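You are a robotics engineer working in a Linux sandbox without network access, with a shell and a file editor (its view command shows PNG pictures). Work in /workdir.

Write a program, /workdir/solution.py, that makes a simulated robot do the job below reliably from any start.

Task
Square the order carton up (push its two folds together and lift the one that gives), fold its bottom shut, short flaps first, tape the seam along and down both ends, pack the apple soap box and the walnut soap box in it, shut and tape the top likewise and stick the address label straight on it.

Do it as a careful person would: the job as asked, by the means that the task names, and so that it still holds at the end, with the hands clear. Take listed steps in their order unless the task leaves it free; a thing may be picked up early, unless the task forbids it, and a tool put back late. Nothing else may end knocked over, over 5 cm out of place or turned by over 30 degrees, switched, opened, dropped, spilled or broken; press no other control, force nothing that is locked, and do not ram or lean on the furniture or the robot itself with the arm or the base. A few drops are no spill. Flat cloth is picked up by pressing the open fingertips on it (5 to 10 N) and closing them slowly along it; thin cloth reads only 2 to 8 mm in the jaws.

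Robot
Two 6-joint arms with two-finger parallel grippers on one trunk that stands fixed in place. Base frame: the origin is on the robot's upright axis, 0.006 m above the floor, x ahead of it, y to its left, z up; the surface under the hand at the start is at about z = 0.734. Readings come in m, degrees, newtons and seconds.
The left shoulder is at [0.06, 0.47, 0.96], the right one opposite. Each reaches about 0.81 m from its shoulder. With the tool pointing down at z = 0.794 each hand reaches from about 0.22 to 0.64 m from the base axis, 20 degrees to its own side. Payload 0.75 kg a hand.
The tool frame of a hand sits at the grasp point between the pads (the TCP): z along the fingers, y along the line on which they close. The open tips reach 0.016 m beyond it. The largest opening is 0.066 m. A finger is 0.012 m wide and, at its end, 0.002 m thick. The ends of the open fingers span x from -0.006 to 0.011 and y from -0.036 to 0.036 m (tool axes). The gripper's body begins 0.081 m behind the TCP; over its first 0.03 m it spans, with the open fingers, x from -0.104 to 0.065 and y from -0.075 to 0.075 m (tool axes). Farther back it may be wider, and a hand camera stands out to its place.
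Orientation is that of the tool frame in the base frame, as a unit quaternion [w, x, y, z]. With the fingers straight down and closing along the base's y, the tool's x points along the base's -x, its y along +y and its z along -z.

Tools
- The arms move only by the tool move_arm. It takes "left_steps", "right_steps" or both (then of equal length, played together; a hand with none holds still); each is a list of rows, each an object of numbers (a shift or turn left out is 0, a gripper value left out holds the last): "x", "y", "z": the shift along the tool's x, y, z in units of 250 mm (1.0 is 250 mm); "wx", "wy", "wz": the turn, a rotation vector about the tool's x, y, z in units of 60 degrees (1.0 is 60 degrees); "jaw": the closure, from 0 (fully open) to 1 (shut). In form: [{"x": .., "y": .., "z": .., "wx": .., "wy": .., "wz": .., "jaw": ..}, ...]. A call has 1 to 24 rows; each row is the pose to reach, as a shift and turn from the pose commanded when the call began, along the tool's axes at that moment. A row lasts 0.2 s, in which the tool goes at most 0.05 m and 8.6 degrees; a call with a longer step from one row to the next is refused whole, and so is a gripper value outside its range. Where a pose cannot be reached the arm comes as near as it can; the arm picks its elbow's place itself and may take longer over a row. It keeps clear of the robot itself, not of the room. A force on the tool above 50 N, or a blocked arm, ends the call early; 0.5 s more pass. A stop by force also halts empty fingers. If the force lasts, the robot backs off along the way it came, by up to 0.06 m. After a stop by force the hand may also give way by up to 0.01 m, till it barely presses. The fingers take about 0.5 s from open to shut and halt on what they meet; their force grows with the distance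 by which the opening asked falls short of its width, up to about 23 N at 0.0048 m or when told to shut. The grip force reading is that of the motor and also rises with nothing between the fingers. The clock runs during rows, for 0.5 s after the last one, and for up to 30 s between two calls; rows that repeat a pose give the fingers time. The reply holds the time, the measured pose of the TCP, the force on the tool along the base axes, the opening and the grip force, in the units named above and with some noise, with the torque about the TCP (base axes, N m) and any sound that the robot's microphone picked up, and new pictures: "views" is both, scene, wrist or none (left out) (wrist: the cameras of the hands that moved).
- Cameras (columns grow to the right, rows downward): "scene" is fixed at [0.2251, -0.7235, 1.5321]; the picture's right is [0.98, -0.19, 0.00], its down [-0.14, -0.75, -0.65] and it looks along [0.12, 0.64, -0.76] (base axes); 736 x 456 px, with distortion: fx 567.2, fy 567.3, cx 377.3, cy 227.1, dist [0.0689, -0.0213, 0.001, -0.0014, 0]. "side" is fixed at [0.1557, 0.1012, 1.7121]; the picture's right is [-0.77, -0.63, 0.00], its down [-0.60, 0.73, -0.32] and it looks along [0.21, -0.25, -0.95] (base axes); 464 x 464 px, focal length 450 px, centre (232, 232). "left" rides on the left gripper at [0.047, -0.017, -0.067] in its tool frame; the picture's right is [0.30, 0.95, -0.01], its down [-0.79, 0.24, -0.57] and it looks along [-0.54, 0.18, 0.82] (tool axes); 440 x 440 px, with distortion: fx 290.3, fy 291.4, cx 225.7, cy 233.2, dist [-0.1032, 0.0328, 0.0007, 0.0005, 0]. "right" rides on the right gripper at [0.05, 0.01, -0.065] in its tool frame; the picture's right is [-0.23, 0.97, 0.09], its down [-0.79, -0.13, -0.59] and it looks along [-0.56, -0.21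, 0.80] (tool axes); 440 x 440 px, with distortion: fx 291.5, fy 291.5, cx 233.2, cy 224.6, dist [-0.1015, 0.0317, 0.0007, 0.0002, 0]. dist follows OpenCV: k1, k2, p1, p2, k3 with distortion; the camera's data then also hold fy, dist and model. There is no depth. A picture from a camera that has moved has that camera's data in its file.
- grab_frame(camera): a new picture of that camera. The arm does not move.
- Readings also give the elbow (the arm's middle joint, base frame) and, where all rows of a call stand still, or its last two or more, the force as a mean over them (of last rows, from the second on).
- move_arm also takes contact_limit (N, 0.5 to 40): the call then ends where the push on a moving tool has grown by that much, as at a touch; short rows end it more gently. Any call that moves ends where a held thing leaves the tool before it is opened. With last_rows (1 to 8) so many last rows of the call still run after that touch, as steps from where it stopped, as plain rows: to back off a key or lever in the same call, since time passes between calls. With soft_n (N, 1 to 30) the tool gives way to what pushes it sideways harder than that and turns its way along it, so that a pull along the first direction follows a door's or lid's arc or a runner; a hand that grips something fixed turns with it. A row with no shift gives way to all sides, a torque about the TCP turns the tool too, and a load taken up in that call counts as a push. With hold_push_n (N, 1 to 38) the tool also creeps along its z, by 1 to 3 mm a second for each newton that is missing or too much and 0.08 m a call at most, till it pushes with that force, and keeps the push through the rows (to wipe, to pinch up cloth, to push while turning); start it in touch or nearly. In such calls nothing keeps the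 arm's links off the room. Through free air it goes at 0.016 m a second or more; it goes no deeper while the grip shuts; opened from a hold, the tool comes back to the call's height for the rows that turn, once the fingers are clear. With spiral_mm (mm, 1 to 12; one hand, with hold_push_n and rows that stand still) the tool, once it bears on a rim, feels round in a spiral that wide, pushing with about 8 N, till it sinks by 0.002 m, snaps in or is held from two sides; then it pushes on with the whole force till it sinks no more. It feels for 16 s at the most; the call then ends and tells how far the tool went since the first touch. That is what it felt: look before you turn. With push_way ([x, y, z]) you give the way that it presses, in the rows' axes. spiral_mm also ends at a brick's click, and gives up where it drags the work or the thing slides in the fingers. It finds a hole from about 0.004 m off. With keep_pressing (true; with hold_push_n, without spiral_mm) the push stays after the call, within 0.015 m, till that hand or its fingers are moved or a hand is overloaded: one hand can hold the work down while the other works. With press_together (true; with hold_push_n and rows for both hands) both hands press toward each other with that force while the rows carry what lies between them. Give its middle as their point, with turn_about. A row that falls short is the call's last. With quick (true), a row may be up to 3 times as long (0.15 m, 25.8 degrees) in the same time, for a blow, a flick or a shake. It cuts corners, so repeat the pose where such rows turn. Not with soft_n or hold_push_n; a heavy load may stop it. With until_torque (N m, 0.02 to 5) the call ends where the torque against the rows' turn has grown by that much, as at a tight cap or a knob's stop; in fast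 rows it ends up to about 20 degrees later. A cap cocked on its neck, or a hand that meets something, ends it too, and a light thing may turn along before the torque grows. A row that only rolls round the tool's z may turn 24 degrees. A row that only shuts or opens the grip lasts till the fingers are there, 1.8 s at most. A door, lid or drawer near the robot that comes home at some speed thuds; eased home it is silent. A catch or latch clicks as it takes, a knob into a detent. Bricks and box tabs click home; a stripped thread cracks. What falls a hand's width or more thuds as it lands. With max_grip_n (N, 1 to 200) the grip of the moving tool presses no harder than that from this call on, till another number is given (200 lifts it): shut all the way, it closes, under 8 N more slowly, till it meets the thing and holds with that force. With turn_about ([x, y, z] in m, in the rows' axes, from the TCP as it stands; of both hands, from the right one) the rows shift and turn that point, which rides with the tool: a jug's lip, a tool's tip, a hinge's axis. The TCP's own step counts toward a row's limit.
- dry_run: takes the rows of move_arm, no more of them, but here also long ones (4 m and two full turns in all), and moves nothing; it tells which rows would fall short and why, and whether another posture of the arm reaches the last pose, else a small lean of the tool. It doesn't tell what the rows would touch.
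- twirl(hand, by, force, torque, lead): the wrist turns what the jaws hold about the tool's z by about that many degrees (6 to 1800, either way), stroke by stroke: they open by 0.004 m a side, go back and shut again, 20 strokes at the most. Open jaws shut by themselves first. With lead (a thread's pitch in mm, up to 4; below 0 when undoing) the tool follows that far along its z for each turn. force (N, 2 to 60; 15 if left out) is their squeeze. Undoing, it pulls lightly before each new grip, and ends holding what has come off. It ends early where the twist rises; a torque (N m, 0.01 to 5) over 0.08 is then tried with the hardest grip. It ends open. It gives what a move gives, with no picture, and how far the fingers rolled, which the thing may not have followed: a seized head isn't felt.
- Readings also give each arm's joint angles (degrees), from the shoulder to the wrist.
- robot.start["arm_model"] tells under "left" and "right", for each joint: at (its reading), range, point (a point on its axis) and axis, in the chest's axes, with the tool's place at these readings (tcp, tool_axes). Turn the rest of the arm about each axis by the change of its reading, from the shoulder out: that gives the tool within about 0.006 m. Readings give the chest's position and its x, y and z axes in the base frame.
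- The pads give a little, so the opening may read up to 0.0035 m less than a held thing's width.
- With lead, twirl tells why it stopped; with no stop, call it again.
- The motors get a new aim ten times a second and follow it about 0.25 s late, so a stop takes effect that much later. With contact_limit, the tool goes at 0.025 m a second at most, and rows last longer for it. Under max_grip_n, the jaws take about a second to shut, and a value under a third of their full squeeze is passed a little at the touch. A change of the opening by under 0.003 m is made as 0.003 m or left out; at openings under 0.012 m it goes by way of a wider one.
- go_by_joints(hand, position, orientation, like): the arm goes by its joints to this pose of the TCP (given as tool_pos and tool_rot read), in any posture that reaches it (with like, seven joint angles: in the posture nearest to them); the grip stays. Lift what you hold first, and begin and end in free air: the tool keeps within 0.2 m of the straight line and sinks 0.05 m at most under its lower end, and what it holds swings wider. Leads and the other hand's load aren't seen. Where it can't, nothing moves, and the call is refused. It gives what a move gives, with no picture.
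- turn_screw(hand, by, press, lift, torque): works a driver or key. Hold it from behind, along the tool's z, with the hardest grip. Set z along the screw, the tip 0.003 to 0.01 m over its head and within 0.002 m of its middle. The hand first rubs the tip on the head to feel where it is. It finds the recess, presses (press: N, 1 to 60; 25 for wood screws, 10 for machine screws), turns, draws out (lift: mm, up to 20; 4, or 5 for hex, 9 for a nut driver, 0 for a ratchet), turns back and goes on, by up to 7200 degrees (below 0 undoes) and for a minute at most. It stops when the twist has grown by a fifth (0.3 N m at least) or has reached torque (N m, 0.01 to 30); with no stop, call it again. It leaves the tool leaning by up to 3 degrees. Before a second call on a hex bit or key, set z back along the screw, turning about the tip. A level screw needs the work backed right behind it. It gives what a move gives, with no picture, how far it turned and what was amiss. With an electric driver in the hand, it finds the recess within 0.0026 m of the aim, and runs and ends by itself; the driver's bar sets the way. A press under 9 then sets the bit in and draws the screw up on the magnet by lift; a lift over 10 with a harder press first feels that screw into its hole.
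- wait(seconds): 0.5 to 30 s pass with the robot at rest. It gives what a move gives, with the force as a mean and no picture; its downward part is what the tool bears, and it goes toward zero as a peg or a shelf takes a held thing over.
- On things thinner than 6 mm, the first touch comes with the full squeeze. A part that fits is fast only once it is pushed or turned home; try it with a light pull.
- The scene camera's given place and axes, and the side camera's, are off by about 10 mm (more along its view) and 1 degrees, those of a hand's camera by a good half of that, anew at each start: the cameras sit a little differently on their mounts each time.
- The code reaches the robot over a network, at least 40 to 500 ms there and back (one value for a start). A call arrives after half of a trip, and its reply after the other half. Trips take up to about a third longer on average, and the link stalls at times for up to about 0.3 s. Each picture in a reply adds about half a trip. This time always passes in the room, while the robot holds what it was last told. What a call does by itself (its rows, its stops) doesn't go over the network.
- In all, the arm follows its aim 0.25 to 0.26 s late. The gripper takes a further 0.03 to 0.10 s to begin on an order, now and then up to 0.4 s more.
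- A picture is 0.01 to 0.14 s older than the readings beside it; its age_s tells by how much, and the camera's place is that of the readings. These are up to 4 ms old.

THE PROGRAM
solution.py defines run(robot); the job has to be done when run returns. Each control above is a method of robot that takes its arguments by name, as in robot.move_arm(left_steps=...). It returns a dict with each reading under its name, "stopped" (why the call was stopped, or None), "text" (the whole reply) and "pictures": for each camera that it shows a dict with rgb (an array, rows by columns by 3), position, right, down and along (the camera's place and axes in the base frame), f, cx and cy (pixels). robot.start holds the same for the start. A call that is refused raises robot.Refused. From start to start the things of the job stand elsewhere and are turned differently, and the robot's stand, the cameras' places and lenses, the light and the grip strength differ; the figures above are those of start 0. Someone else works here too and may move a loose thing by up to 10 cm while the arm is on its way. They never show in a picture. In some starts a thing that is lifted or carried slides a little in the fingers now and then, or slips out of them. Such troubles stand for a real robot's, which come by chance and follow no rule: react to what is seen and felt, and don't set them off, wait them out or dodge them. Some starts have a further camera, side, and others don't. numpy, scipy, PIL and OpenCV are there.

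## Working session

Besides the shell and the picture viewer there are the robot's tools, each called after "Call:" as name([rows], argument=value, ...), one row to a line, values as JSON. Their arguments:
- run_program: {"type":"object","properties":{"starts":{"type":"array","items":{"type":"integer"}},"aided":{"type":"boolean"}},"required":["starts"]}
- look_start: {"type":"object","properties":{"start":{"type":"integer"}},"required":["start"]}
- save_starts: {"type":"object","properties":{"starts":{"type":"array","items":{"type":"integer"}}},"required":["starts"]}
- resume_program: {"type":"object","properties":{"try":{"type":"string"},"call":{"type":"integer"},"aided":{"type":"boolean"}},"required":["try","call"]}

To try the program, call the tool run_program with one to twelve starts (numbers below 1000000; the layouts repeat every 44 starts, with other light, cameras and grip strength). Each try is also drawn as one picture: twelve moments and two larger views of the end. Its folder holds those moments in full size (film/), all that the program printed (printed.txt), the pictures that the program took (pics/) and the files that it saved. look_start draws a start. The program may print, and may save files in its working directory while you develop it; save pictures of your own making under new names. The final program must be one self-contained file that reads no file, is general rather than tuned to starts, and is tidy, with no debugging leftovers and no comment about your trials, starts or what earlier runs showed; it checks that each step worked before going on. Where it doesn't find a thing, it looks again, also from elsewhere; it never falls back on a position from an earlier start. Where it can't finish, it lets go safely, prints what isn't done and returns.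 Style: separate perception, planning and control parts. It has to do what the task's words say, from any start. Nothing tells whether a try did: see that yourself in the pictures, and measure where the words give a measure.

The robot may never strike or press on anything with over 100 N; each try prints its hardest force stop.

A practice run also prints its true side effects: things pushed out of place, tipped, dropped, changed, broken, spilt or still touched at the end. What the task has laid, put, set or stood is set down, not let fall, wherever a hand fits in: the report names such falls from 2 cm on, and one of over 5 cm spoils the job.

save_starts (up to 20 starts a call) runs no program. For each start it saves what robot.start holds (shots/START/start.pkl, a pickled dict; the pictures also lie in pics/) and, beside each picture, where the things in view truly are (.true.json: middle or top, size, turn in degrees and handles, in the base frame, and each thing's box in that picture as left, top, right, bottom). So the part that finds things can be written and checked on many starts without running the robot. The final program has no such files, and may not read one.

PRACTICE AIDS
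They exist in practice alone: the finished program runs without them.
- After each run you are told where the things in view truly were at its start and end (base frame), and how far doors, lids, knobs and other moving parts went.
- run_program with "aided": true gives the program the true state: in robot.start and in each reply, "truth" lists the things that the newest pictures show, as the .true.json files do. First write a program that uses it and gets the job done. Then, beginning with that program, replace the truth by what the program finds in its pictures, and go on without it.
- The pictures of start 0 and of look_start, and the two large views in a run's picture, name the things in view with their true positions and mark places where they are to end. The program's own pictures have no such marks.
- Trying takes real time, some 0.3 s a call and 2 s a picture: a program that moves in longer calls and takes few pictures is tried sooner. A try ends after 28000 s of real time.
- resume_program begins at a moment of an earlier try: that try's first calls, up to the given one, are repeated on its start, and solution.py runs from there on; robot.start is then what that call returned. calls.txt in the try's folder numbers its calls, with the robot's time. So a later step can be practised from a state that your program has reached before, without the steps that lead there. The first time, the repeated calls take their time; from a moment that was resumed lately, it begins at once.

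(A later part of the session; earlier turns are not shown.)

```bash
cd /workdir && cat src/50_perception.py
```

```text
# ======================================================================================
# Perception: finding things, and calibrating arms and cameras on them
# ======================================================================================

CHANCE = 0.35  # the support that an outline gets from edges that have nothing to do with it


def spread(half, step):
    count = int(half / step + 0.5)
    return np.arange(-count, count + 1) * step


def agreement(thing, views):
    """How well the views bear the thing's outline out (0 to 1), and how many of its points are in sight."""
    outline, solids, support, count = thing.outline(), thing.solids(), 0.0, 0
    for view in views:
        reach = max(2.0, 0.0016 * view.focal[0] / np.linalg.norm(outline.points.mean(0) - view.eye))
        borne, clear = view.support(*view.normals(outline[view.sees(outline, solids)]), reach)
        support, count = support + borne.sum(), count + clear.sum()
    return support / max(count, 1), count


def evidence(thing, views):
    share, count = agreement(thing, views)
    return (share - 0.2) * count


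def resemblance(thing, views):
    """How much of the thing shows its tint in the views, from 0 to 1."""
    alike, clear = np.sum([view.likeness(thing.patches(), thing.tint) for view in views], (0, 2))
    return alike / max(clear, 1)


def scan(variants, views, half, step, keep=4):
    """Slide each variant of a thing over the table, half (x, y) to either side; gives the best distinct finds."""
    everywhere = np.stack(np.meshgrid(spread(half[0], step), spread(half[1], step), [0.0]), -1).reshape(-1, 1, 3)

    def edges(view, shown, shifts, count):
        """How much better than by chance the view bears out about so many points of an outline, for each shift."""
        shown = shown[::len(shown.points) // count + 1]
        points = (shown.points + shifts).astype(np.float32)
        at = view.project(points)
        normals = (view.project(points + 1e-3 * shown.along) - at)[..., ::-1] * [-1, 1]
        support, clear = view.support(at, normals, 1.5 + step * view.focal[0] / np.linalg.norm(view.eye - variants[0].place))
        return (support - CHANCE * clear).sum(1) / max(len(shown.points), 1)

    finds = []
    for thing in variants:
        outline, solids, patches = thing.outline(), thing.solids(), thing.patches()
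        sights, colour = [(view, outline[view.sees(outline, solids)]) for view in views], 0
        for view in views:
            alike, clear = view.likeness(patches[::len(patches) // 40 + 1] + everywhere, thing.tint)
            colour = colour + 0.6 * (alike - CHANCE * clear).mean(1)
        likely = np.argsort(-colour - sum(edges(*sight, everywhere, 24) for sight in sights if len(everywhere) > 300))[:300]
        shifts = everywhere[likely]
        score = colour[likely] + sum(edges(*sight, shifts, 130) for sight in sights)
        for _ in range(keep):
            shift = shifts[score.argmax(), 0]
            finds.append((score.max(), thing.moved(shift)))
            score[np.linalg.norm(shifts[:, 0] - shift, axis=1) < 1.5 * step] = -9
    best = []
    for _, thing in sorted(finds, key=lambda find: -find[0]):
        if len(best) < keep and all(apart(thing, other) > 1.3 * step for other in best):
            best.append(thing)
    return best


def apart(thing, other):
    """How far two states of a thing are from each other, at the most."""
    return np.linalg.norm(thing.solids().corners() - other.solids().corners(), axis=-1).max()


def refine(thing, views, reaches=(5, 3, 2, 1.3, 1), **doubts):
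    """Fit the thing's place, and further values that are named with their doubt, to the views."""
    doubts = {"x": 0.01, "y": 0.01, "yaw": 5, **doubts}
    cameras = [view.T for view in views]

    def moved(x):
        return thing.changed(**{name: getattr(thing, name) + doubt * step for (name, doubt), step in zip(doubts.items(), x)})

    return moved(settle(lambda x: (moved(x).outline(), moved(x).solids(), cameras), np.zeros(len(doubts)), views, reaches))


def locate(variants, views, half, step, keep=4, **doubts):
    """The best fit, starting from what a scan finds and from the middle variant, which is preferred a little."""
    def merit(thing):
        return evidence(thing, views) * (0.2 + resemblance(thing, views)) * (1.1 if apart(thing, expected) < 0.005 else 1)

    expected = variants[len(variants) // 2]
    return max((refine(thing, views, **doubts) for thing in [expected, *scan(variants, views, half, step, keep)]), key=merit)


def turned(thing, half, step):
    return [thing.changed(yaw=thing.yaw + by) for by in spread(half, step)]


def follow(thing, views, wide, flaps_known=False):
    """Find a thing again close to where it is expected (0), in a wide area round that (1), or lying any way in a wider one (2)."""
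    half, step, turns = ((0.02, 0.005, (6, 3)), (0.14, 0.009, (42, 6)), (0.3, 0.009, (90 if isinstance(thing, Carton) else 176, 8)))[wide]
    if isinstance(thing, Soap) and wide:
        turns = 84, 12
    if not isinstance(thing, Carton) or thing.corner < 5 and wide < 2:
        return locate(turned(thing, *turns), views, (half, half), step, 3)
    if thing.strips or thing.below:
        corners = [thing.corner]
    else:
        corners = np.arange(2, 125, 11.0) if wide else np.maximum(thing.corner + spread(12, 6), 2)
    variants = [variant.changed(corner=corner) for variant in turned(thing, *turns) for corner in corners]
    found = locate(variants, views, (half, half), step, 3, corner=5, **{f"flap{k}": 4 for k in range(4) if not thing.strips})
    if flaps_known or thing.strips or isinstance(thing, LyingCarton) or convincing(found, views) and not wide:
        return found
    return follow(with_flaps_found(found, LONG + SHORT, views), views, 0, True)


def with_flaps_found(carton, flaps, views):
    """The carton with these flaps at the angles that the views show, whatever was expected."""
    for k in flaps:
        carton = max((carton.folded([k], angle) for angle in np.arange(-10.0, 125, 2.5)),
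                     key=lambda other: evidence(other, views) - 0.1 * abs(other.flaps - carton.flaps).sum())
    return carton


def convincing(thing, views):
    """Do the views together bear the thing out well enough, or does a hand's view do so beyond doubt?"""
    def shown(views, least):
        share, count = agreement(thing, views)
        return share > least and count > 35 and resemblance(thing, views) >= thing.tinted

    return shown(views, 0.47) or any(shown([view], 0.75) for view in views if view.name in HANDS)


def lies_in(carton, tint, view):
    """Does a view from above show this tint on the carton's floor, in places that differ in hue from the card?"""
    floor = apply(carton.T, list(product(spread(0.1, 0.004), spread(0.072, 0.004), [0.038])))
    tones, (alike, _) = view.tone[view.index(view.project(floor))], view.likeness(floor, tint)
    off_hue = tones @ unit(np.cross([1, 1, 1], np.median(tones, 0)))
    D("  packed", alike[abs(off_hue) > 0.075].sum())  #D
    return alike[abs(off_hue) > 0.075].sum() > 20


def shows_tape(wall, view):
    """Does the upper middle of an end wall, given by its frame, look brighter and redder than the bare card to either side?"""
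    tones = []
    for places in ((-0.008, 0, 0.008), (-0.05, -0.04, 0.04, 0.05)):
        at = view.index(view.project(apply(wall, list(product(places, [-CARD / 2], (0.02, 0.024, 0.028, 0.032))))))
        if not view.clear[at].any():
            return False
        tones.append(np.median(view.tone[at][view.clear[at]], 0))
    D("  tape", view.name, tones[0] - tones[1])  #D
    return (tones[0] - tones[1]) @ (1, -1, -0.3) > 0.06


def table_edge(things, views):
    """The table's near edge, as a frame whose x points onto the table: the line at which the table's colour begins."""
    solids, table = sum((thing.solids() for thing in things), Boxes()).grown(0.006), things[0].table
    xs, ys, best = np.arange(0.12, 0.45, 0.005), np.arange(-0.55, 0.38, 0.015), (-1, None)
    points = np.stack(np.meshgrid(xs, ys, [table]), -1).reshape(-1, 3)
    seen, alike = 0, 0
    for view in views:
        at = view.index(view.project(points))
        shown, hue = view.clear[at] & ~hidden(points, view.eye, solids), view.tone[at] @ [1, -1, 0]
        usual = hue[shown & (points[:, 0] > 0.36)]
        if len(usual) > 50:
            seen, alike = seen + shown, alike + shown * (hue > 0.6 * np.median(usual))
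    wood = ((alike > 0.7 * seen) | hidden(points, points.mean(0) + 9 * UP, solids)).reshape(len(ys), len(xs))
    for turn in spread(12, 1):
        profile = np.mean([np.interp(xs - y * sin(turn), xs, row) for y, row in zip(ys, wood)], 0)
        rise = ndimage.gaussian_filter1d(profile, 2, order=1)
        if rise.max() > best[0]:
            best = rise.max(), pose((xs[rise.argmax()], 0, table), rotation(UP, turn))
    return best[1]


class Calibration:
    """What the readings get wrong: each arm's base and joint zeros, how each camera sits, and its colour cast."""

    ARM = np.r_[[0.006] * 3, [0.008] * 3, np.radians([1.2, 1, 1, 4, 2.5, 4])]
    HAND_CAMERA = np.r_[[0.0006] * 3, 0.008, 0.008, 0.004]  # turning about the fingertips
    FIXED_CAMERA = np.r_[0.008, 0.008, 0.015, [0.015] * 3]

    def __init__(self, cameras):
        self.cameras = list(cameras)
        self.arms = {hand: Arm(hand) for hand in HANDS}
        self.seats, self.casts = dict.fromkeys(HANDS, np.eye(4)), {}
        self.adopt(np.zeros(24 + 6 * len(self.cameras)))

    def adopt(self, x):
        self.x = x
        for arm, errors in zip(self.arms.values(), x[:24].reshape(2, 12) * self.ARM):
            arm.base, arm.offsets = pose(arm.shoulder) @ untwist(errors[:6]), errors[6:]
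        doubts = [self.HAND_CAMERA if name in HANDS else self.FIXED_CAMERA for name in self.cameras]
        self.mounts = dict(zip(self.cameras, untwist(x[24:].reshape(-1, 6) * doubts)))
        for hand, seat in self.seats.items():
            self.mounts[hand] = seat @ pose(0.097 * UP) @ self.mounts[hand] @ pose(-0.097 * UP)

    def true_poses(self, views):
        poses = np.array([view.given @ self.mounts[view.name] for view in views])
        for hand, arm in self.arms.items():
            own = [k for k, view in enumerate(views) if view.name == hand]
            if own:
                q = np.array([views[k].joints[hand] for k in own])
                poses[own] = arm.forward(q) @ inverse(Arm(hand).forward(q)) @ poses[own]
        return poses

    def prepare(self, view, margin=0.008):
        """Put a view's camera where it truly is, and leave the robot out of its picture."""
        vars(self).setdefault("casts", {})  #D
        view.T, view.cast = self.true_poses([view])[0], self.casts.get(view.name, 0.0)
        hulls = [STAND.grown(margin - 0.004).corners()]
        for hand, arm in self.arms.items():
            q, gap = view.joints[hand], view.gaps[hand]
            own = hand == view.name
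            hulls.append(apply(arm.forward(q), finger_wedges(gap)) if own else arm.boxes(q, gap).grown(margin).corners())
        view.cover(np.concatenate(hulls))
        return view

    def improve(self, things, views, reaches, steady=0.15):
        """Fit the errors, the table's height and the places of the things to the views, all together."""
        count = len(self.x)

        def moved(x):
            steps = x[count + 1:].reshape(-1, 3) * (0.03, 0.03, 5)
            return [thing.changed(x=thing.x + dx, y=thing.y + dy, yaw=thing.yaw + turn, table=things[0].table + 0.03 * x[count])
                    for thing, (dx, dy, turn) in zip(things, steps)]

        def arrange(x):
            self.adopt(x[:count])
            now = moved(x)
            solids = sum((thing.solids() for thing in now), Boxes())
            return Outline.joined([thing.outline() for thing in now]), solids, self.true_poses(views)

        return moved(settle(arrange, np.r_[self.x, np.zeros(1 + 3 * len(things))], views, reaches, steady))

    def begin(self, carton, views, mounts):
        """A first calibration, on the flat carton. Gives where that lies."""
        self.seats = {hand: seat_of(mounts[hand], [view for view in views if view.name == hand]) for hand in HANDS}
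        self.adopt(0 * self.x)
        for margin, span in ((0.025, 11), (0.015, 7), (0.01, 3)):
            carton = self.rough(carton, [self.prepare(view, margin) for view in views], span)
        return self.improve([carton], [self.prepare(view) for view in views], (4, 3, 2, 1.5, 1, 1))[0]

    def balance(self, carton, views):
        """Even out the cameras' colour casts on the card. Gives the carton with the tint that it then shows."""
        seen = {name: [] for name in self.cameras}
        for view in views:
            at = view.index(view.project(carton.patches()))
            seen[view.name].extend(view.hues[at][view.clear[at]])
        shown = {name: np.median(hues, 0) for name, hues in seen.items() if len(hues) > 20}
        card = np.mean(list(shown.values()), 0)
        self.casts = {name: hues - card for name, hues in shown.items()}
        D("casts", card, self.casts)  #D
        return carton.changed(tint=tuple(zip(card - (0.16, 0.25, 1.3), card + (0.12, 0.14, 9))))

    def rough(self, carton, views, span):
        """Fit each view's camera to the flat carton on its own, and the errors to those poses."""
        poses = [pose_over(carton, view, span if view.name in HANDS else 3) for view in views]
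        weights = np.array([np.clip(evidence(carton, [view]) / 30, 0, 1) for view in views])
        marks = carton.outline().points[::40]

        def sights(cameras):
            return (marks - cameras[:, None, :3, 3]) @ cameras[:, :3, :3]

        wanted = sights(np.array(poses))

        def misfit(x):
            self.adopt(x[4:])
            cameras = pose(x[:3] * 0.02) @ about(carton.place, UP, x[3] * 2) @ self.true_poses(views)
            off = (sights(cameras) - wanted).reshape(len(views), -1) / (0.004 * np.sqrt(len(marks)))
            size = (off * off).sum(1, keepdims=True) + 1e-9
            return np.r_[x, (2 * weights[:, None] * off * np.sqrt(6 * np.log1p(size / 6) / size)).ravel()]

        x = least_squares(misfit, np.zeros(4 + len(self.x))).x
        self.adopt(x[4:])
        place = carton.place - x[:3] * 0.02
        return carton.changed(x=place[0], y=place[1], table=place[2], yaw=carton.yaw - x[3] * 2)


FINGER_EDGES = Outline.joined([Outline.line(*np.multiply(ends, (1, side, 1)) / 1000, count, (-UP, -UP)) for side in (1, -1)
                               for *ends, count in (((-13.6, 35.9, -15.6), (-2.3, 32.8, 16), 14),
                                                    ((-2.3, 32.8, 16), (8, 32.9, 16.3), 6),
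                                                    ((7.4, 34.7, 16.2), (12.2, 45.4, -8.1), 14))])


def seat_of(mount, views):
    """How a hand's camera is off its stated mount. The open fingers tell, which alone stand still in its pictures."""
    view = View("", dict(views[0].picture, rgb=np.mean([view.picture["rgb"] for view in views], 0)), None, None)
    view.T = mount
    shifts = np.array(list(product(spread(0.014, 0.002), spread(0.014, 0.002), spread(0.021, 0.003))))
    seen = apply(inverse(mount), FINGER_EDGES.points) - shifts[:, None]
    start = pose(shifts[view.support(view.pixels(seen), view.normals(FINGER_EDGES)[1], 7)[0].sum(1).argmax()])
    settle(lambda x: (FINGER_EDGES, HAND_BOXES[:1], [mount @ start @ untwist(x * 0.008)]), np.zeros(6), [view], (6, 4, 3, 2, 1.3, 1), 0.01)
    return inverse(mount) @ view.T


def pose_over(thing, view, span):
    """Find a camera's pose from a thing in its picture, though it may be turned by so many degrees."""
    outline, solids = thing.outline(), thing.solids()
    shown = outline[view.sees(outline, solids)][::3]
    degrees = np.array(list(product(spread(span, 1), spread(span, 1), spread(span, 2.5))))
    cameras = view.T @ pose(R=Rotation.from_rotvec(np.radians(degrees)).as_matrix())
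    edges, patches = (view.eye + (points - view.eye) @ cameras[:, :3, :3] @ view.T[:3, :3].T
                      for points in (shown.points, thing.patches()[::2]))
    (support, clear), (alike, bare) = view.support(view.project(edges), view.normals(shown)[1], 7), view.likeness(patches, thing.tint)
    start = cameras[((support - CHANCE * clear).sum(1) + (alike - 0.5 * bare).sum(1) - 9 * ((degrees / span) ** 2).sum(1)).argmax()]
    settle(lambda x: (outline, solids, [start @ untwist(x * np.repeat([0.006, 0.03], 3))]), np.zeros(6), [view], (6, 4, 3, 2, 1.3, 1))
    return view.T
```

```bash
cd /workdir && cut -c1-220 runs/126_start2220/dbg.txt | sed -n 80,260p | grep -v "^  *File\|^    \|Traceback"
```

```text
244 511s   spread 0.005
249 513s   see carton {'x': 0.365, 'y': -0.049, 'yaw': 112.1, 'table': 0.739, 'corner': 89.2, 'flap0': 0.5, 'flap1': 0.1, 'flap2': -0.8, 'flap3': 0.9} agr [(0.13, 48), (0.74, 210), (0.62, 31), (0.63, 34)] res 0.66 err [ 
249 513s CK 4
249 513s ===== 4 fold the bottom's short flaps
249 513s fold the flaps {'styles': {'left': (-1, 20, 0), 'right': (1, 20, 0)}} 2.253
255 525s   see carton {'x': 0.364, 'y': -0.049, 'yaw': 112.6, 'table': 0.739, 'corner': 88.4, 'flap0': -0.3, 'flap1': 0.0, 'flap2': -0.0, 'flap3': 0.4} agr [(0.29, 178), (0.72, 165), (0.56, 105), (0.52, 90)] res 0.73 err
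264 542s    l [0.334 0.028 0.976] err [ 2.  1. -1.] 0deg F [-6.0, 11.9, 0.9] gap 0.035
264 542s    r [ 0.399 -0.126  0.976] err [ 2. -1. -1.] 1deg F [-2.3, -10.0, 2.0] gap 0.035
266 542s   >>  lbf=26 lw=88 rbf=28 ('order ca', [0.291, -0.077, 0.869], -68.0, 90)
266 542s   spread 0.002
269 555s    l [0.331 0.03  0.893] err [-1.  1. -1.] 1deg F [10.5, -19.4, -0.9] gap 0.014
269 555s    r [ 0.392 -0.123  0.893] err [-5.  4. -2.] 1deg F [1.4, 13.0, 6.8] gap 0.014
271 555s   >>  lbf=156 lw=88 rbf=156 ('order ca', [0.289, -0.076, 0.869], -67.0, 90)
276 560s ! come loose
283 574s ! come loose
290 587s   see carton {'x': 0.362, 'y': -0.048, 'yaw': 113.4, 'table': 0.739, 'corner': 87.2, 'flap0': -1.4, 'flap1': 97.5, 'flap2': 0.5, 'flap3': 99.5} agr [(0.26, 206), (0.6, 123), (0.52, 105), (0.42, 75)] res 0.73 err
290 587s   see carton {'x': 0.363, 'y': -0.048, 'yaw': 113.2, 'table': 0.739, 'corner': 87.6, 'flap0': -1.8, 'flap1': 97.8, 'flap2': 1.4, 'flap3': 100.5} agr [(0.25, 206), (0.55, 113), (0.56, 104), (0.37, 74)] res 0.73 e
298 619s   see carton {'x': 0.361, 'y': -0.049, 'yaw': 113.2, 'table': 0.739, 'corner': 87.2, 'flap0': -1.2, 'flap1': 98.1, 'flap2': -0.2, 'flap3': 99.4} agr [(0.58, 184), (0.08, 125), (0.7, 240)] res 0.88 err [-0.  0. -
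298 619s flaps [-1.151 62.5   -0.205 97.5  ]
298 619s   >>  lw=87 ('order ca', [0.289, -0.076, 0.869], -67.0, 90)
298 619s fold the flaps {'styles': {'left': (-1, 15, 0), 'right': (1, 15, 0)}} 1.499
304 639s   see carton {'x': 0.361, 'y': -0.047, 'yaw': 113.2, 'table': 0.739, 'corner': 87.3, 'flap0': -3.4, 'flap1': 74.6, 'flap2': -0.3, 'flap3': 99.1} agr [(0.34, 171), (0.69, 141), (0.48, 145), (0.54, 39)] res 0.71 e
304 639s fold the flaps {'styles': {'left': (-1, 15, 0), 'right': (1, 15, 0)}} 0.804
310 647s   see carton {'x': 0.361, 'y': -0.047, 'yaw': 113.3, 'table': 0.739, 'corner': 87.2, 'flap0': -3.8, 'flap1': 77.2, 'flap2': 0.1, 'flap3': 99.1} agr [(0.33, 170), (0.66, 140), (0.44, 139), (0.55, 41)] res 0.70 er
319 664s    l [0.337 0.002 0.937] err [-1.  3. -6.] 1deg F [1.6, -2.8, 3.1] gap 0.034
319 664s    r [ 0.41  -0.159  0.91 ] err [1. 0. 3.] 1deg F [-5.2, -4.5, -0.1] gap 0.0
321 664s   >>  lbf=98 lw=87 rbf=98 ('order ca', [0.289, -0.074, 0.869], -67.0, 90)
321 664s   spread 0.002
324 677s    l [0.326 0.037 0.892] err [-1.  7. -2.] 2deg F [5.6, -9.9, 0.5] gap 0.015
324 677s    r [ 0.409 -0.159  0.909] err [1. 0. 2.] 0deg F [-3.4, -3.0, 0.1] gap 0.0
326 677s   >>  lbf=136 lw=87 rbf=97 ('order ca', [0.278, -0.045, 0.869], -68.0, 90)
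331 682s   see carton {'x': 0.342, 'y': -0.024, 'yaw': 116.1, 'table': 0.739, 'corner': 84.0, 'flap0': -6.3, 'flap1': 80.7, 'flap2': 7.5, 'flap3': 99.9} agr [(0.31, 155), (0.52, 122), (0.39, 100), (0.27, 49)] res 0.64 er
331 682s   see carton {'x': 0.365, 'y': -0.013, 'yaw': 104.5, 'table': 0.739, 'corner': 95.8, 'flap0': 1.2, 'flap1': 91.4, 'flap2': -7.0, 'flap3': 94.9} agr [(0.39, 176), (0.52, 100), (0.32, 100), (0.49, 45)] res 0.79 er
339 713s   see carton {'x': 0.35, 'y': -0.018, 'yaw': 112.4, 'table': 0.739, 'corner': 87.4, 'flap0': -1.2, 'flap1': 77.6, 'flap2': -0.1, 'flap3': 95.5} agr [(0.52, 199), (0.12, 156), (0.71, 233)] res 0.84 err [-1.  0. -
339 713s flaps [-1.222 85.    -0.104 90.   ]
339 713s   >>  lbf=95 lw=87 ('order ca', [0.278, -0.045, 0.869], -68.0, 90)
339 713s CK 5
339 713s ===== 5 shut and tape the bottom
339 713s move the carton {'styles': {'left': (22, np.int64(0), -1), 'right': (22, np.int64(15), 1)}, 'along': 0} 1.34
347 742s   see carton {'x': 0.354, 'y': -0.017, 'yaw': 111.0, 'table': 0.739, 'corner': 88.7, 'flap0': 0.7, 'flap1': 93.3, 'flap2': -1.0, 'flap3': 93.5} agr [(0.28, 232), (0.62, 142), (0.53, 169), (0.35, 153)] res 0.67 e
347 742s   see carton {'x': 0.352, 'y': -0.019, 'yaw': 112.2, 'table': 0.739, 'corner': 87.5, 'flap0': -0.3, 'flap1': 93.6, 'flap2': -0.5, 'flap3': 93.6} agr [(0.24, 223), (0.62, 142), (0.54, 171), (0.37, 153)] res 0.66 
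356 781s   see carton {'x': 0.351, 'y': -0.017, 'yaw': 112.3, 'table': 0.739, 'corner': 87.7, 'flap0': -0.6, 'flap1': 93.0, 'flap2': -0.9, 'flap3': 95.2} agr [(0.56, 201), (0.12, 158), (0.67, 236)] res 0.89 err [ 0.  2. 
356 781s move the carton {'styles': {'left': (22, np.int64(0), -1), 'right': (22, np.int64(15), 1)}, 'along': 0} 1.385
363 805s   see carton {'x': 0.352, 'y': -0.019, 'yaw': 112.2, 'table': 0.739, 'corner': 87.4, 'flap0': -0.4, 'flap1': 93.8, 'flap2': -0.5, 'flap3': 93.6} agr [(0.22, 224), (0.62, 139), (0.55, 168), (0.37, 152)] res 0.67 
363 805s   see carton {'x': 0.352, 'y': -0.019, 'yaw': 112.2, 'table': 0.739, 'corner': 87.4, 'flap0': -0.5, 'flap1': 93.8, 'flap2': -0.4, 'flap3': 93.6} agr [(0.22, 224), (0.62, 139), (0.54, 168), (0.37, 152)] res 0.67 
368 836s ! short [np.float64(0.03558450067939656)]
373 843s   see carton {'x': 0.352, 'y': -0.019, 'yaw': 112.2, 'table': 0.739, 'corner': 87.5, 'flap0': 0.2, 'flap1': 97.3, 'flap2': -0.6, 'flap3': 95.7} agr [(0.48, 173), (0.06, 152), (0.68, 235)] res 0.85 err [ 2.  0. -
379 865s   see carton {'x': 0.349, 'y': -0.018, 'yaw': 112.4, 'table': 0.739, 'corner': 87.2, 'flap0': -1.4, 'flap1': 76.2, 'flap2': 0.2, 'flap3': 95.2} agr [(0.52, 217), (0.11, 159), (0.69, 232)] res 0.82 err [-1.  1. -
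379 865s move the carton {'styles': {'left': (22, np.int64(0), -1), 'right': (22, np.int64(15), 1)}, 'along': 0} 1.332
387 909s   see carton {'x': 0.353, 'y': -0.017, 'yaw': 110.8, 'table': 0.739, 'corner': 88.8, 'flap0': 1.8, 'flap1': 93.4, 'flap2': -1.6, 'flap3': 95.7} agr [(0.32, 233), (0.66, 142), (0.52, 165), (0.34, 153)] res 0.68 e
387 909s   see carton {'x': 0.352, 'y': -0.018, 'yaw': 112.1, 'table': 0.739, 'corner': 87.7, 'flap0': -0.3, 'flap1': 93.5, 'flap2': -0.5, 'flap3': 95.9} agr [(0.25, 223), (0.68, 141), (0.59, 167), (0.36, 151)] res 0.66 
396 947s   see carton {'x': 0.351, 'y': -0.017, 'yaw': 112.3, 'table': 0.739, 'corner': 87.0, 'flap0': -1.7, 'flap1': 77.6, 'flap2': 0.0, 'flap3': 95.0} agr [(0.37, 192), (0.09, 157), (0.72, 231)] res 0.84 err [-0.  2. -
404 975s   see carton {'x': 0.35, 'y': -0.019, 'yaw': 112.3, 'table': 0.739, 'corner': 86.8, 'flap0': -0.9, 'flap1': 93.8, 'flap2': 0.2, 'flap3': 94.7} agr [(0.57, 191), (0.09, 156), (0.68, 230)] res 0.82 err [-1.  1. -4
404 975s move the carton {'styles': {'left': (22, np.int64(0), -1), 'right': (22, np.int64(15), 1)}, 'along': 0} 1.362
412 1021s   see carton {'x': 0.352, 'y': -0.02, 'yaw': 112.1, 'table': 0.739, 'corner': 87.4, 'flap0': -0.6, 'flap1': 93.9, 'flap2': -0.4, 'flap3': 96.6} agr [(0.21, 223), (0.61, 139), (0.61, 170), (0.35, 154)] res 0.66 
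412 1021s   see carton {'x': 0.351, 'y': -0.018, 'yaw': 112.2, 'table': 0.739, 'corner': 87.7, 'flap0': -0.7, 'flap1': 93.5, 'flap2': -0.1, 'flap3': 95.8} agr [(0.25, 222), (0.66, 136), (0.55, 166), (0.34, 155)] res 0.66
422 1062s   see carton {'x': 0.352, 'y': -0.018, 'yaw': 112.2, 'table': 0.739, 'corner': 87.7, 'flap0': -1.4, 'flap1': 96.1, 'flap2': -0.2, 'flap3': 95.5} agr [(0.62, 196), (0.07, 155), (0.68, 234)] res 0.80 err [ 1.  1.
435 1106s    l [ 0.353 -0.036  0.934] err [-1. -1.  0.] 1deg F [-13.7, 18.0, -2.7] gap 0.066
435 1106s    r [ 0.486 -0.166  0.937] err [ 4. -7.  3.] 2deg F [1.7, -10.5, -1.3] gap 0.066
437 1109s    l [ 0.352 -0.037  0.934] err [-5. -4.  0.] 1deg F [-7.3, 2.6, 0.8] gap 0.066
437 1109s    r [ 0.486 -0.167  0.936] err [ 14. -21.   1.] 3deg F [16.3, -7.0, -2.2] gap 0.066
442 1114s   see carton {'x': 0.418, 'y': -0.095, 'yaw': 137.9, 'table': 0.739, 'corner': 88.7, 'flap0': -0.3, 'flap1': 93.1, 'flap2': -2.0, 'flap3': 94.4} agr [(0.26, 188), (0.74, 127), (0.56, 205), (0.59, 185)] res 0.70
442 1114s slid [ 0.42  -0.095] 138.0 err [-2.047  0.022] -0.121
442 1114s fold the flaps {'styles': {'left': (-1, 30, 30), 'right': (-1, 40, 0)}} 2.176
449 1130s   see carton {'x': 0.418, 'y': -0.097, 'yaw': 138.1, 'table': 0.739, 'corner': 88.0, 'flap0': -0.6, 'flap1': 54.5, 'flap2': 0.3, 'flap3': 95.6} agr [(0.18, 246), (0.73, 220), (0.65, 143), (0.0, 48)] res 0.75 er
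449 1130s   see carton {'x': 0.418, 'y': -0.097, 'yaw': 138.0, 'table': 0.739, 'corner': 88.1, 'flap0': -0.6, 'flap1': 54.6, 'flap2': 0.3, 'flap3': 95.6} agr [(0.18, 246), (0.73, 220), (0.65, 143), (0.0, 48)] res 0.75 er
458 1165s   see carton {'x': 0.418, 'y': -0.099, 'yaw': 138.0, 'table': 0.739, 'corner': 88.5, 'flap0': -0.7, 'flap1': 92.7, 'flap2': -0.6, 'flap3': 99.6} agr [(0.62, 220), (0.03, 114), (0.65, 240)] res 0.90 err [-0. -3.
470 1200s    l [ 0.446 -0.053  0.983] err [ 2.  4. -2.] 1deg F [3.3, 7.1, 5.4] gap 0.035
470 1200s    r [ 0.356 -0.165  0.94 ] err [1. 1. 1.] 1deg F [-7.1, -8.9, -0.2] gap 0.0
472 1200s   >>  Kbf=31 fbf=2 lbf=94 lw=88 rbf=94 ('order ca', [0.362, -0.155, 0.869], -40.0, 90)
472 1200s   spread 0.002
474 1209s    l [ 0.427 -0.08   0.946] err [ 6.  3. 10.] 1deg F [2.8, -0.2, 21.0] gap 0.033
474 1209s    r [ 0.356 -0.166  0.939] err [ 1. -0.  1.] 0deg F [-0.7, -1.6, 2.2] gap 0.0
476 1209s   >>  Kbf=90 lbf=94 lw=87 rbf=94 ('order ca', [0.364, -0.158, 0.869], -40.0, 90)
481 1213s   see carton {'x': 0.416, 'y': -0.099, 'yaw': 139.9, 'table': 0.739, 'corner': 87.9, 'flap0': 60.0, 'flap1': 88.1, 'flap2': 0.8, 'flap3': 94.6} agr [(0.24, 226), (0.69, 188), (0.57, 120), (0.3, 43)] res 0.80 er
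481 1213s   see carton {'x': 0.415, 'y': -0.097, 'yaw': 139.8, 'table': 0.739, 'corner': 88.0, 'flap0': 61.0, 'flap1': 88.3, 'flap2': 0.5, 'flap3': 93.6} agr [(0.43, 228), (0.64, 187), (0.36, 117), (0.62, 43)] res 0.81 e
481 1213s flaps [60.    88.306  0.    93.625]
481 1213s   >>  Kbf=52 lbf=94 lw=89 rbf=94 ('order ca', [0.364, -0.158, 0.869], -40.0, 90)
481 1213s fold the flaps {'styles': {'left': (-1, 40, 30), 'right': (-1, 15, 0)}} 1.148
487 1237s   see carton {'x': 0.413, 'y': -0.097, 'yaw': 139.7, 'table': 0.739, 'corner': 88.5, 'flap0': 55.6, 'flap1': 98.9, 'flap2': 2.6, 'flap3': 97.4} agr [(0.44, 272), (0.59, 206), (0.39, 60), (0.45, 123)] res 0.80 e
487 1237s fold the flaps {'styles': {'left': (-1, 30, 30), 'right': (-1, 15, 0)}} 1.112
493 1246s   see carton {'x': 0.414, 'y': -0.098, 'yaw': 139.6, 'table': 0.739, 'corner': 88.5, 'flap0': 55.6, 'flap1': 97.5, 'flap2': 2.8, 'flap3': 95.9} agr [(0.38, 274), (0.61, 191), (0.51, 52), (0.49, 118)] res 0.82 e
502 1263s    l [ 0.471 -0.025  0.909] err [2. 2. 1.] 1deg F [7.8, 1.0, 0.2] gap 0.0
502 1263s    r [ 0.387 -0.13   0.984] err [ 2. -0. -2.] 0deg F [-6.8, -8.1, 3.3] gap 0.035
504 1263s   >>  Kbf=52 fbf=29 lbf=94 lw=88 rbf=94 ('order ca', [0.363, -0.158, 0.869], -40.0, 90)
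504 1263s   spread -0.0
506 1272s    l [ 0.469 -0.025  0.908] err [0. 1. 0.] 0deg F [-0.2, -0.5, -2.7] gap 0.0
506 1272s    r [ 0.407 -0.105  0.941] err [ 0. -2.  4.] 0deg F [-2.5, -3.3, 16.3] gap 0.034
508 1272s   >>  Kbf=52 Ktf=2 fbf=90 lbf=94 lw=88 rbf=94 ('order ca', [0.366, -0.156, 0.869], -40.0, 90)
513 1276s   see carton {'x': 0.414, 'y': -0.097, 'yaw': 139.4, 'table': 0.739, 'corner': 88.0, 'flap0': 56.1, 'flap1': 97.4, 'flap2': 54.0, 'flap3': 95.0} agr [(0.41, 306), (0.68, 155), (0.42, 75), (0.52, 131)] res 0.84 
513 1276s flaps [55.    97.414 52.5   94.967]
513 1276s   >>  Kbf=52 fbf=52 lbf=94 lw=88 rbf=94 ('order ca', [0.364, -0.157, 0.869], -40.0, 90)
515 1285s CK long5
515 1285s take the gun {'lean': 42, 'turn': -7} 0.823
519 1290s   see gun {'x': 0.438, 'y': -0.614, 'yaw': -27.1, 'table': 0.739} agr [(0.24, 114), (0.74, 101), (0.65, 113)] res 0.98 err [-4.  0. -3.] -1.1
538 1326s held -0.04 0.024 41.236 -0.012 [array([  0.57, 102.  ]), array([ 0.47, 81.  ]), array([0.18, 3.  ])] 0.6997
538 1326s   true middle [ 2.  4. -2.]
538 1326s hold the flaps down {'along': 0.065, 'aside': 0, 'lean': 25, 'swing': 0, 'roll': 1} 0.352
542 1332s   see carton {'x': 0.416, 'y': -0.097, 'yaw': 140.1, 'table': 0.739, 'corner': 87.6, 'flap0': 54.1, 'flap1': 90.3, 'flap2': 51.3, 'flap3': 93.8} agr [(0.34, 266), (0.68, 56), (0.52, 212)] res 0.82 err [ 0.  3. 
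542 1332s   see carton {'x': 0.416, 'y': -0.098, 'yaw': 139.6, 'table': 0.739, 'corner': 88.5, 'flap0': 54.3, 'flap1': 90.7, 'flap2': 53.1, 'flap3': 94.1} agr [(0.3, 272), (0.76, 58), (0.54, 211)] res 0.82 err [ 1.  2. -
548 1356s   see carton {'x': 0.417, 'y': -0.099, 'yaw': 140.2, 'table': 0.739, 'corner': 87.7, 'flap0': 53.9, 'flap1': 87.9, 'flap2': 51.3, 'flap3': 100.4} agr [(0.7, 206), (0.26, 263), (0.73, 261)] res 0.92 err [ 1.  1.
548 1356s hold the flaps down {'along': 0.065, 'aside': 0, 'lean': 25, 'swing': 0, 'roll': 1} 0.536
552 1370s   see carton {'x': 0.411, 'y': -0.094, 'yaw': 140.2, 'table': 0.739, 'corner': 87.8, 'flap0': 55.3, 'flap1': 83.3, 'flap2': 54.6, 'flap3': 89.8} agr [(0.37, 275), (0.57, 49), (0.52, 190)] res 0.85 err [-4.  6. 
552 1370s   see carton {'x': 0.411, 'y': -0.094, 'yaw': 140.2, 'table': 0.739, 'corner': 88.3, 'flap0': 52.3, 'flap1': 82.7, 'flap2': 54.7, 'flap3': 105.1} agr [(0.31, 269), (0.58, 50), (0.52, 201)] res 0.84 err [-4.  6.
558 1395s   see carton {'x': 0.417, 'y': -0.099, 'yaw': 140.1, 'table': 0.739, 'corner': 89.3, 'flap0': 58.4, 'flap1': 89.1, 'flap2': 53.3, 'flap3': 100.7} agr [(0.58, 216), (0.21, 239), (0.72, 259)] res 0.89 err [ 3. -0
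567 1419s   see carton {'x': 0.413, 'y': -0.099, 'yaw': 140.0, 'table': 0.739, 'corner': 87.7, 'flap0': 90.8, 'flap1': 90.2, 'flap2': 83.0, 'flap3': 92.2} agr [(0.44, 247), (0.74, 105), (0.45, 84)] res 0.88 err [-1.  3. 
570 1425s !  rip
571 1429s !  rip
572 1436s   roller 1 [-89.  19.  -3.] behind -0.011 pull 1.2
573 1436s !  rip, rip, rip
573 1440s   roller 2 [-14.  21.   1.] behind -0.006 pull 1.2
576 1440s   >>  Kbf=90 fbf=90 lbf=95 lw=88 rbf=94 ('order ca', [0.363, -0.158, 0.869], -40.0, 90)
581 1453s !  rip, rip, rip
582 1458s !  rip
582 1463s   roller 3 [139. -10.   4.] behind -0.002 pull 1.2
583 1463s !  rip, rip
583 1468s   roller 4 [122. -49.   7.] behind 0.005 pull 1.2
584 1468s !  snap
602 1512s   see gun {'x': 0.446, 'y': -0.614, 'yaw': -26.9, 'table': 0.739, 'cost': 0.0} agr [(0.36, 177), (0.73, 180)] res 1.00 err [-5.  4. -3.] 0.1
604 1517s   tape left [ 0.033 -0.115 -0.549]
608 1528s   tape right [ 0.044 -0.049 -0.156]
610 1535s CK 6
610 1535s ===== 6 turn the carton over
610 1535s move the carton {'styles': {'left': (22, np.int64(0), -1), 'right': (22, np.int64(0), -1)}, 'along': 0} 0.94
616 1548s   see carton {'x': 0.417, 'y': -0.1, 'yaw': 140.3, 'table': 0.739, 'corner': 87.7, 'flap0': 90.0, 'flap1': 90.0, 'flap2': 90.0, 'flap3': 90.0, 'strips': 1.0} agr [(0.26, 133), (0.81, 79), (0.34, 104), (0.48, 58
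616 1548s   see carton {'x': 0.414, 'y': -0.099, 'yaw': 141.0, 'table': 0.739, 'corner': 86.8, 'flap0': 90.0, 'flap1': 90.0, 'flap2': 90.0, 'flap3': 90.0, 'strips': 1.0} agr [(0.46, 130), (0.78, 78), (0.18, 107), (0.35, 
624 1567s   see carton {'x': 0.414, 'y': -0.1, 'yaw': 140.3, 'table': 0.739, 'corner': 86.7, 'flap0': 90.0, 'flap1': 90.0, 'flap2': 90.0, 'flap3': 90.0, 'strips': 1.0} agr [(0.51, 139), (0.09, 43), (0.76, 189)] res 0.88 
636 1597s    l [0.339 0.026 0.933] err [ 2. -3. -1.] 1deg F [2.0, 1.7, -1.3] gap 0.066
636 1597s    r [ 0.404 -0.147  0.936] err [11. -8.  2.] 2deg F [11.2, -6.5, 0.3] gap 0.066
638 1600s    l [0.338 0.032 0.93 ] err [ 3.  3. -5.] 0deg F [-8.5, 21.7, -2.8] gap 0.066
638 1600s    r [ 0.396 -0.143  0.935] err [ 19. -14.   1.] 3deg F [12.0, -9.8, -0.4] gap 0.066
643 1604s   see carton {'x': 0.365, 'y': -0.054, 'yaw': 108.3, 'table': 0.739, 'corner': 88.0, 'flap0': 90.0, 'flap1': 90.0, 'flap2': 90.0, 'flap3': 90.0, 'strips': 1.0} agr [(0.23, 171), (0.73, 82), (0.47, 65), (0.44, 5
643 1604s   see carton {'x': 0.366, 'y': -0.055, 'yaw': 107.7, 'table': 0.739, 'corner': 87.5, 'flap0': 90.0, 'flap1': 90.0, 'flap2': 90.0, 'flap3': 90.0, 'strips': 1.0} agr [(0.24, 169), (0.75, 81), (0.37, 66), (0.32, 5
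651 1623s   see carton {'x': 0.365, 'y': -0.054, 'yaw': 108.2, 'table': 0.739, 'corner': 87.7, 'flap0': 90.0, 'flap1': 90.0, 'flap2': 90.0, 'flap3': 90.0, 'strips': 1.0} agr [(0.58, 137), (0.02, 49), (0.71, 191)] res 0.8
651 1623s slid [ 0.365 -0.055] 108.0 err [-0.337  0.655] 0.19
651 1623s turn the carton {'styles': {'left': (320, -9, 9), 'right': (0, -9, 9)}, 'height': 0.21, 'turn': -180} 2.183
658 1641s   see carton {'x': 0.364, 'y': -0.054, 'yaw': 108.1, 'table': 0.739, 'corner': 88.0, 'flap0': 90.0, 'flap1': 90.0, 'flap2': 90.0, 'flap3': 90.0, 'strips': 1.0} agr [(0.43, 12), (0.71, 180), (0.32, 49), (0.52, 2
663 1651s   spread 0.004
664 1653s   spread 0.005
667 1668s   spread 0.002
668 1674s   spread 0.002
673 1676s   see carton {'x': 0.345, 'y': -0.02, 'yaw': 107.9, 'table': 0.739, 'below': 90.0, 'corner': 92.3, 'flap0': -0.1, 'flap1': 0.1, 'flap2': 0.1, 'flap3': -0.4} agr [(0.24, 41), (0.6, 252), (0.43, 66), (0.46, 31)] 
673 1676s CK 7
673 1676s ===== 7 pack the apple soap box
675 1685s take the apple {'end': 0} 0.258
679 1690s   see apple {'x': 0.442, 'y': 0.308, 'yaw': 90.4, 'table': 0.739} agr [(0.0, 0), (0.81, 9), (0.97, 43)] res 0.73 err [ 2.  0. -3.] -0.6
689 1703s reach into the carton {'hand': 'left', 'slot': -1, 'side': 1, 'tilt': 6, 'entry': 15} 1.611
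693 1712s   see carton {'x': 0.351, 'y': -0.015, 'yaw': 104.7, 'table': 0.739, 'below': 90.0, 'corner': 94.8, 'flap0': -3.9, 'flap1': 1.0, 'flap2': 0.0, 'flap3': 7.8} agr [(0.48, 63), (0.46, 55)] res 0.55 err [ 6.  5. -3
693 1712s   see carton {'x': 0.351, 'y': -0.015, 'yaw': 104.4, 'table': 0.739, 'below': 90.0, 'corner': 95.0, 'flap0': -3.4, 'flap1': 1.1, 'flap2': 0.0, 'flap3': 7.7} agr [(0.46, 63), (0.47, 56)] res 0.54 err [ 7.  5. -3
699 1727s   see carton {'x': 0.344, 'y': -0.018, 'yaw': 107.5, 'table': 0.739, 'below': 90.0, 'corner': 92.4, 'flap0': -10.9, 'flap1': -0.9, 'flap2': 23.3, 'flap3': 10.5} agr [(0.52, 134), (0.56, 59), (0.41, 66)] res 0.6
699 1727s reach into the carton {'hand': 'left', 'slot': -1, 'side': 1, 'tilt': 6, 'entry': 15} 1.241
702 1731s   see carton {'x': 0.344, 'y': -0.018, 'yaw': 107.0, 'table': 0.739, 'below': 90.0, 'corner': 94.3, 'flap0': -11.1, 'flap1': -1.2, 'flap2': 23.3, 'flap3': 9.3} agr [(0.57, 57), (0.43, 63)] res 0.49 err [-1.  4.
708 1744s    l [ 0.393 -0.034  0.796] err [ 2. -1.  4.] 1deg F [-0.4, -0.7, 3.6] gap 0.054
711 1744s   >>  Kbf=90 fbf=90 lbf=91 lw=88 rbf=90 ('order ca', [0.417, 0.005, 0.795], -72.0, 90)
715 1755s   packed 145.6
715 1755s CK 8
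715 1755s ===== 8 pack the walnut soap box
715 1755s take the walnut {'end': 0} 0.152
719 1759s   see walnut {'x': 0.322, 'y': 0.311, 'yaw': -78.0, 'table': 0.739} agr [(0.0, 0), (0.61, 9), (0.96, 42)] res 0.71 err [ 0.  2. -3.] -0.0
731 1775s reach into the carton {'hand': 'left', 'slot': 1, 'side': 1, 'tilt': 6, 'entry': 0} 1.332
735 1783s   see carton {'x': 0.346, 'y': -0.024, 'yaw': 107.1, 'table': 0.739, 'below': 90.0, 'corner': 96.1, 'flap0': -10.1, 'flap1': -1.6, 'flap2': 25.1, 'flap3': 10.7} agr [(0.58, 68), (0.31, 68)] res 0.46 err [ 0.  1
735 1783s   see carton {'x': 0.354, 'y': -0.027, 'yaw': 107.0, 'table': 0.739, 'below': 90.0, 'corner': 96.5, 'flap0': -6.9, 'flap1': -3.0, 'flap2': 22.5, 'flap3': 12.2} agr [(0.37, 74), (0.38, 76)] res 0.60 err [ 8. -1.
741 1797s   see carton {'x': 0.345, 'y': -0.019, 'yaw': 107.4, 'table': 0.739, 'below': 90.0, 'corner': 92.2, 'flap0': -5.7, 'flap1': 2.2, 'flap2': -0.7, 'flap3': -0.4} agr [(0.55, 131), (0.32, 75), (0.44, 77)] res 0.63 
747 1809s   see carton {'x': 0.336, 'y': -0.02, 'yaw': 106.1, 'table': 0.739, 'below': 90.0, 'corner': 91.6, 'flap0': -8.1, 'flap1': 0.3, 'flap2': 20.7, 'flap3': 0.2} agr [(0.47, 166), (0.11, 72), (0.43, 60)] res 0.64 er
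753 1824s   see carton {'x': 0.345, 'y': -0.019, 'yaw': 107.7, 'table': 0.739, 'below': 90.0, 'corner': 92.2, 'flap0': -9.1, 'flap1': 1.7, 'flap2': -0.3, 'flap3': -0.6} agr [(0.62, 155), (0.4, 70), (0.46, 83)] res 0.61 e
753 1824s reach into the carton {'hand': 'left', 'slot': 1, 'side': 1, 'tilt': 6, 'entry': 0} 1.097
756 1830s   see carton {'x': 0.343, 'y': -0.018, 'yaw': 106.4, 'table': 0.739, 'below': 90.0, 'corner': 93.6, 'flap0': -10.5, 'flap1': 3.7, 'flap2': 6.9, 'flap3': 3.7} agr [(0.49, 71), (0.39, 71)] res 0.46 err [-1.  3. -
756 1830s   see carton {'x': 0.343, 'y': -0.018, 'yaw': 106.4, 'table': 0.739, 'below': 90.0, 'corner': 93.6, 'flap0': -10.5, 'flap1': 3.7, 'flap2': 6.9, 'flap3': 3.7} agr [(0.49, 71), (0.39, 71)] res 0.46 err [-1.  3. -
762 1844s   see carton {'x': 0.345, 'y': -0.02, 'yaw': 107.6, 'table': 0.739, 'below': 90.0, 'corner': 92.0, 'flap0': 0.1, 'flap1': 0.9, 'flap2': -0.3, 'flap3': 0.1} agr [(0.53, 120), (0.15, 83), (0.58, 60)] res 0.69 err
768 1858s   see carton {'x': 0.346, 'y': -0.019, 'yaw': 106.1, 'table': 0.739, 'below': 90.0, 'corner': 94.0, 'flap0': -8.9, 'flap1': 1.7, 'flap2': -0.6, 'flap3': -0.1} agr [(0.42, 110), (0.41, 71), (0.57, 80)] res 0.58 
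774 1873s   see carton {'x': 0.345, 'y': -0.021, 'yaw': 107.5, 'table': 0.739, 'below': 90.0, 'corner': 92.3, 'flap0': -3.3, 'flap1': 0.7, 'flap2': -0.3, 'flap3': 0.8} agr [(0.56, 100), (0.21, 74), (0.51, 66)] res 0.66 e
780 1889s TROUBLE Trouble('the carton is not to be seen') ['pack', 'reach', 'track']
782 1889s   >>  Kbf=90 fbf=90 lbf=91 lw=88 rbf=90 ('order ca', [0.417, 0.005, 0.795], -72.0, 90)
792 1912s   see carton {'x': 0.347, 'y': -0.017, 'yaw': 106.3, 'table': 0.739, 'below': 90.0, 'corner': 93.3, 'flap0': -8.6, 'flap1': -11.4, 'flap2': 20.1, 'flap3': 2.1} agr [(0.52, 80), (0.45, 301)] res 0.64 err [ 3.  4
792 1912s   see carton {'x': 0.344, 'y': -0.021, 'yaw': 108.3, 'table': 0.739, 'below': 90.0, 'corner': 91.7, 'flap0': -3.5, 'flap1': -3.5, 'flap2': 21.3, 'flap3': 1.7} agr [(0.17, 77), (0.51, 303)] res 0.68 err [-1.  0.
798 1926s   see carton {'x': 0.346, 'y': -0.022, 'yaw': 107.7, 'table': 0.739, 'below': 90.0, 'corner': 92.2, 'flap0': 0.4, 'flap1': -0.1, 'flap2': -0.5, 'flap3': 0.3} agr [(0.67, 255), (0.06, 76), (0.58, 262)] res 0.75 
800 1926s   see feeder {'x': 0.549, 'y': 0.07, 'yaw': -111.5, 'table': 0.739} agr [(0.51, 33), (0.85, 131)] res 0.97 err [-1. -0. -3.] -0.5
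803 1940s   packed 0.0
805 1940s   see walnut {'x': 0.323, 'y': 0.31, 'yaw': -78.3, 'table': 0.739, 'cost': 0.0} agr [(0.0, 0), (0.8, 78)] res 0.80 err [ 1.  1. -3.] -0.3
807 1940s   see gun {'x': 0.445, 'y': -0.614, 'yaw': -26.9, 'table': 0.739, 'cost': 0.0} agr [(0.34, 177), (0.72, 180)] res 1.00
807 1940s astray []
```

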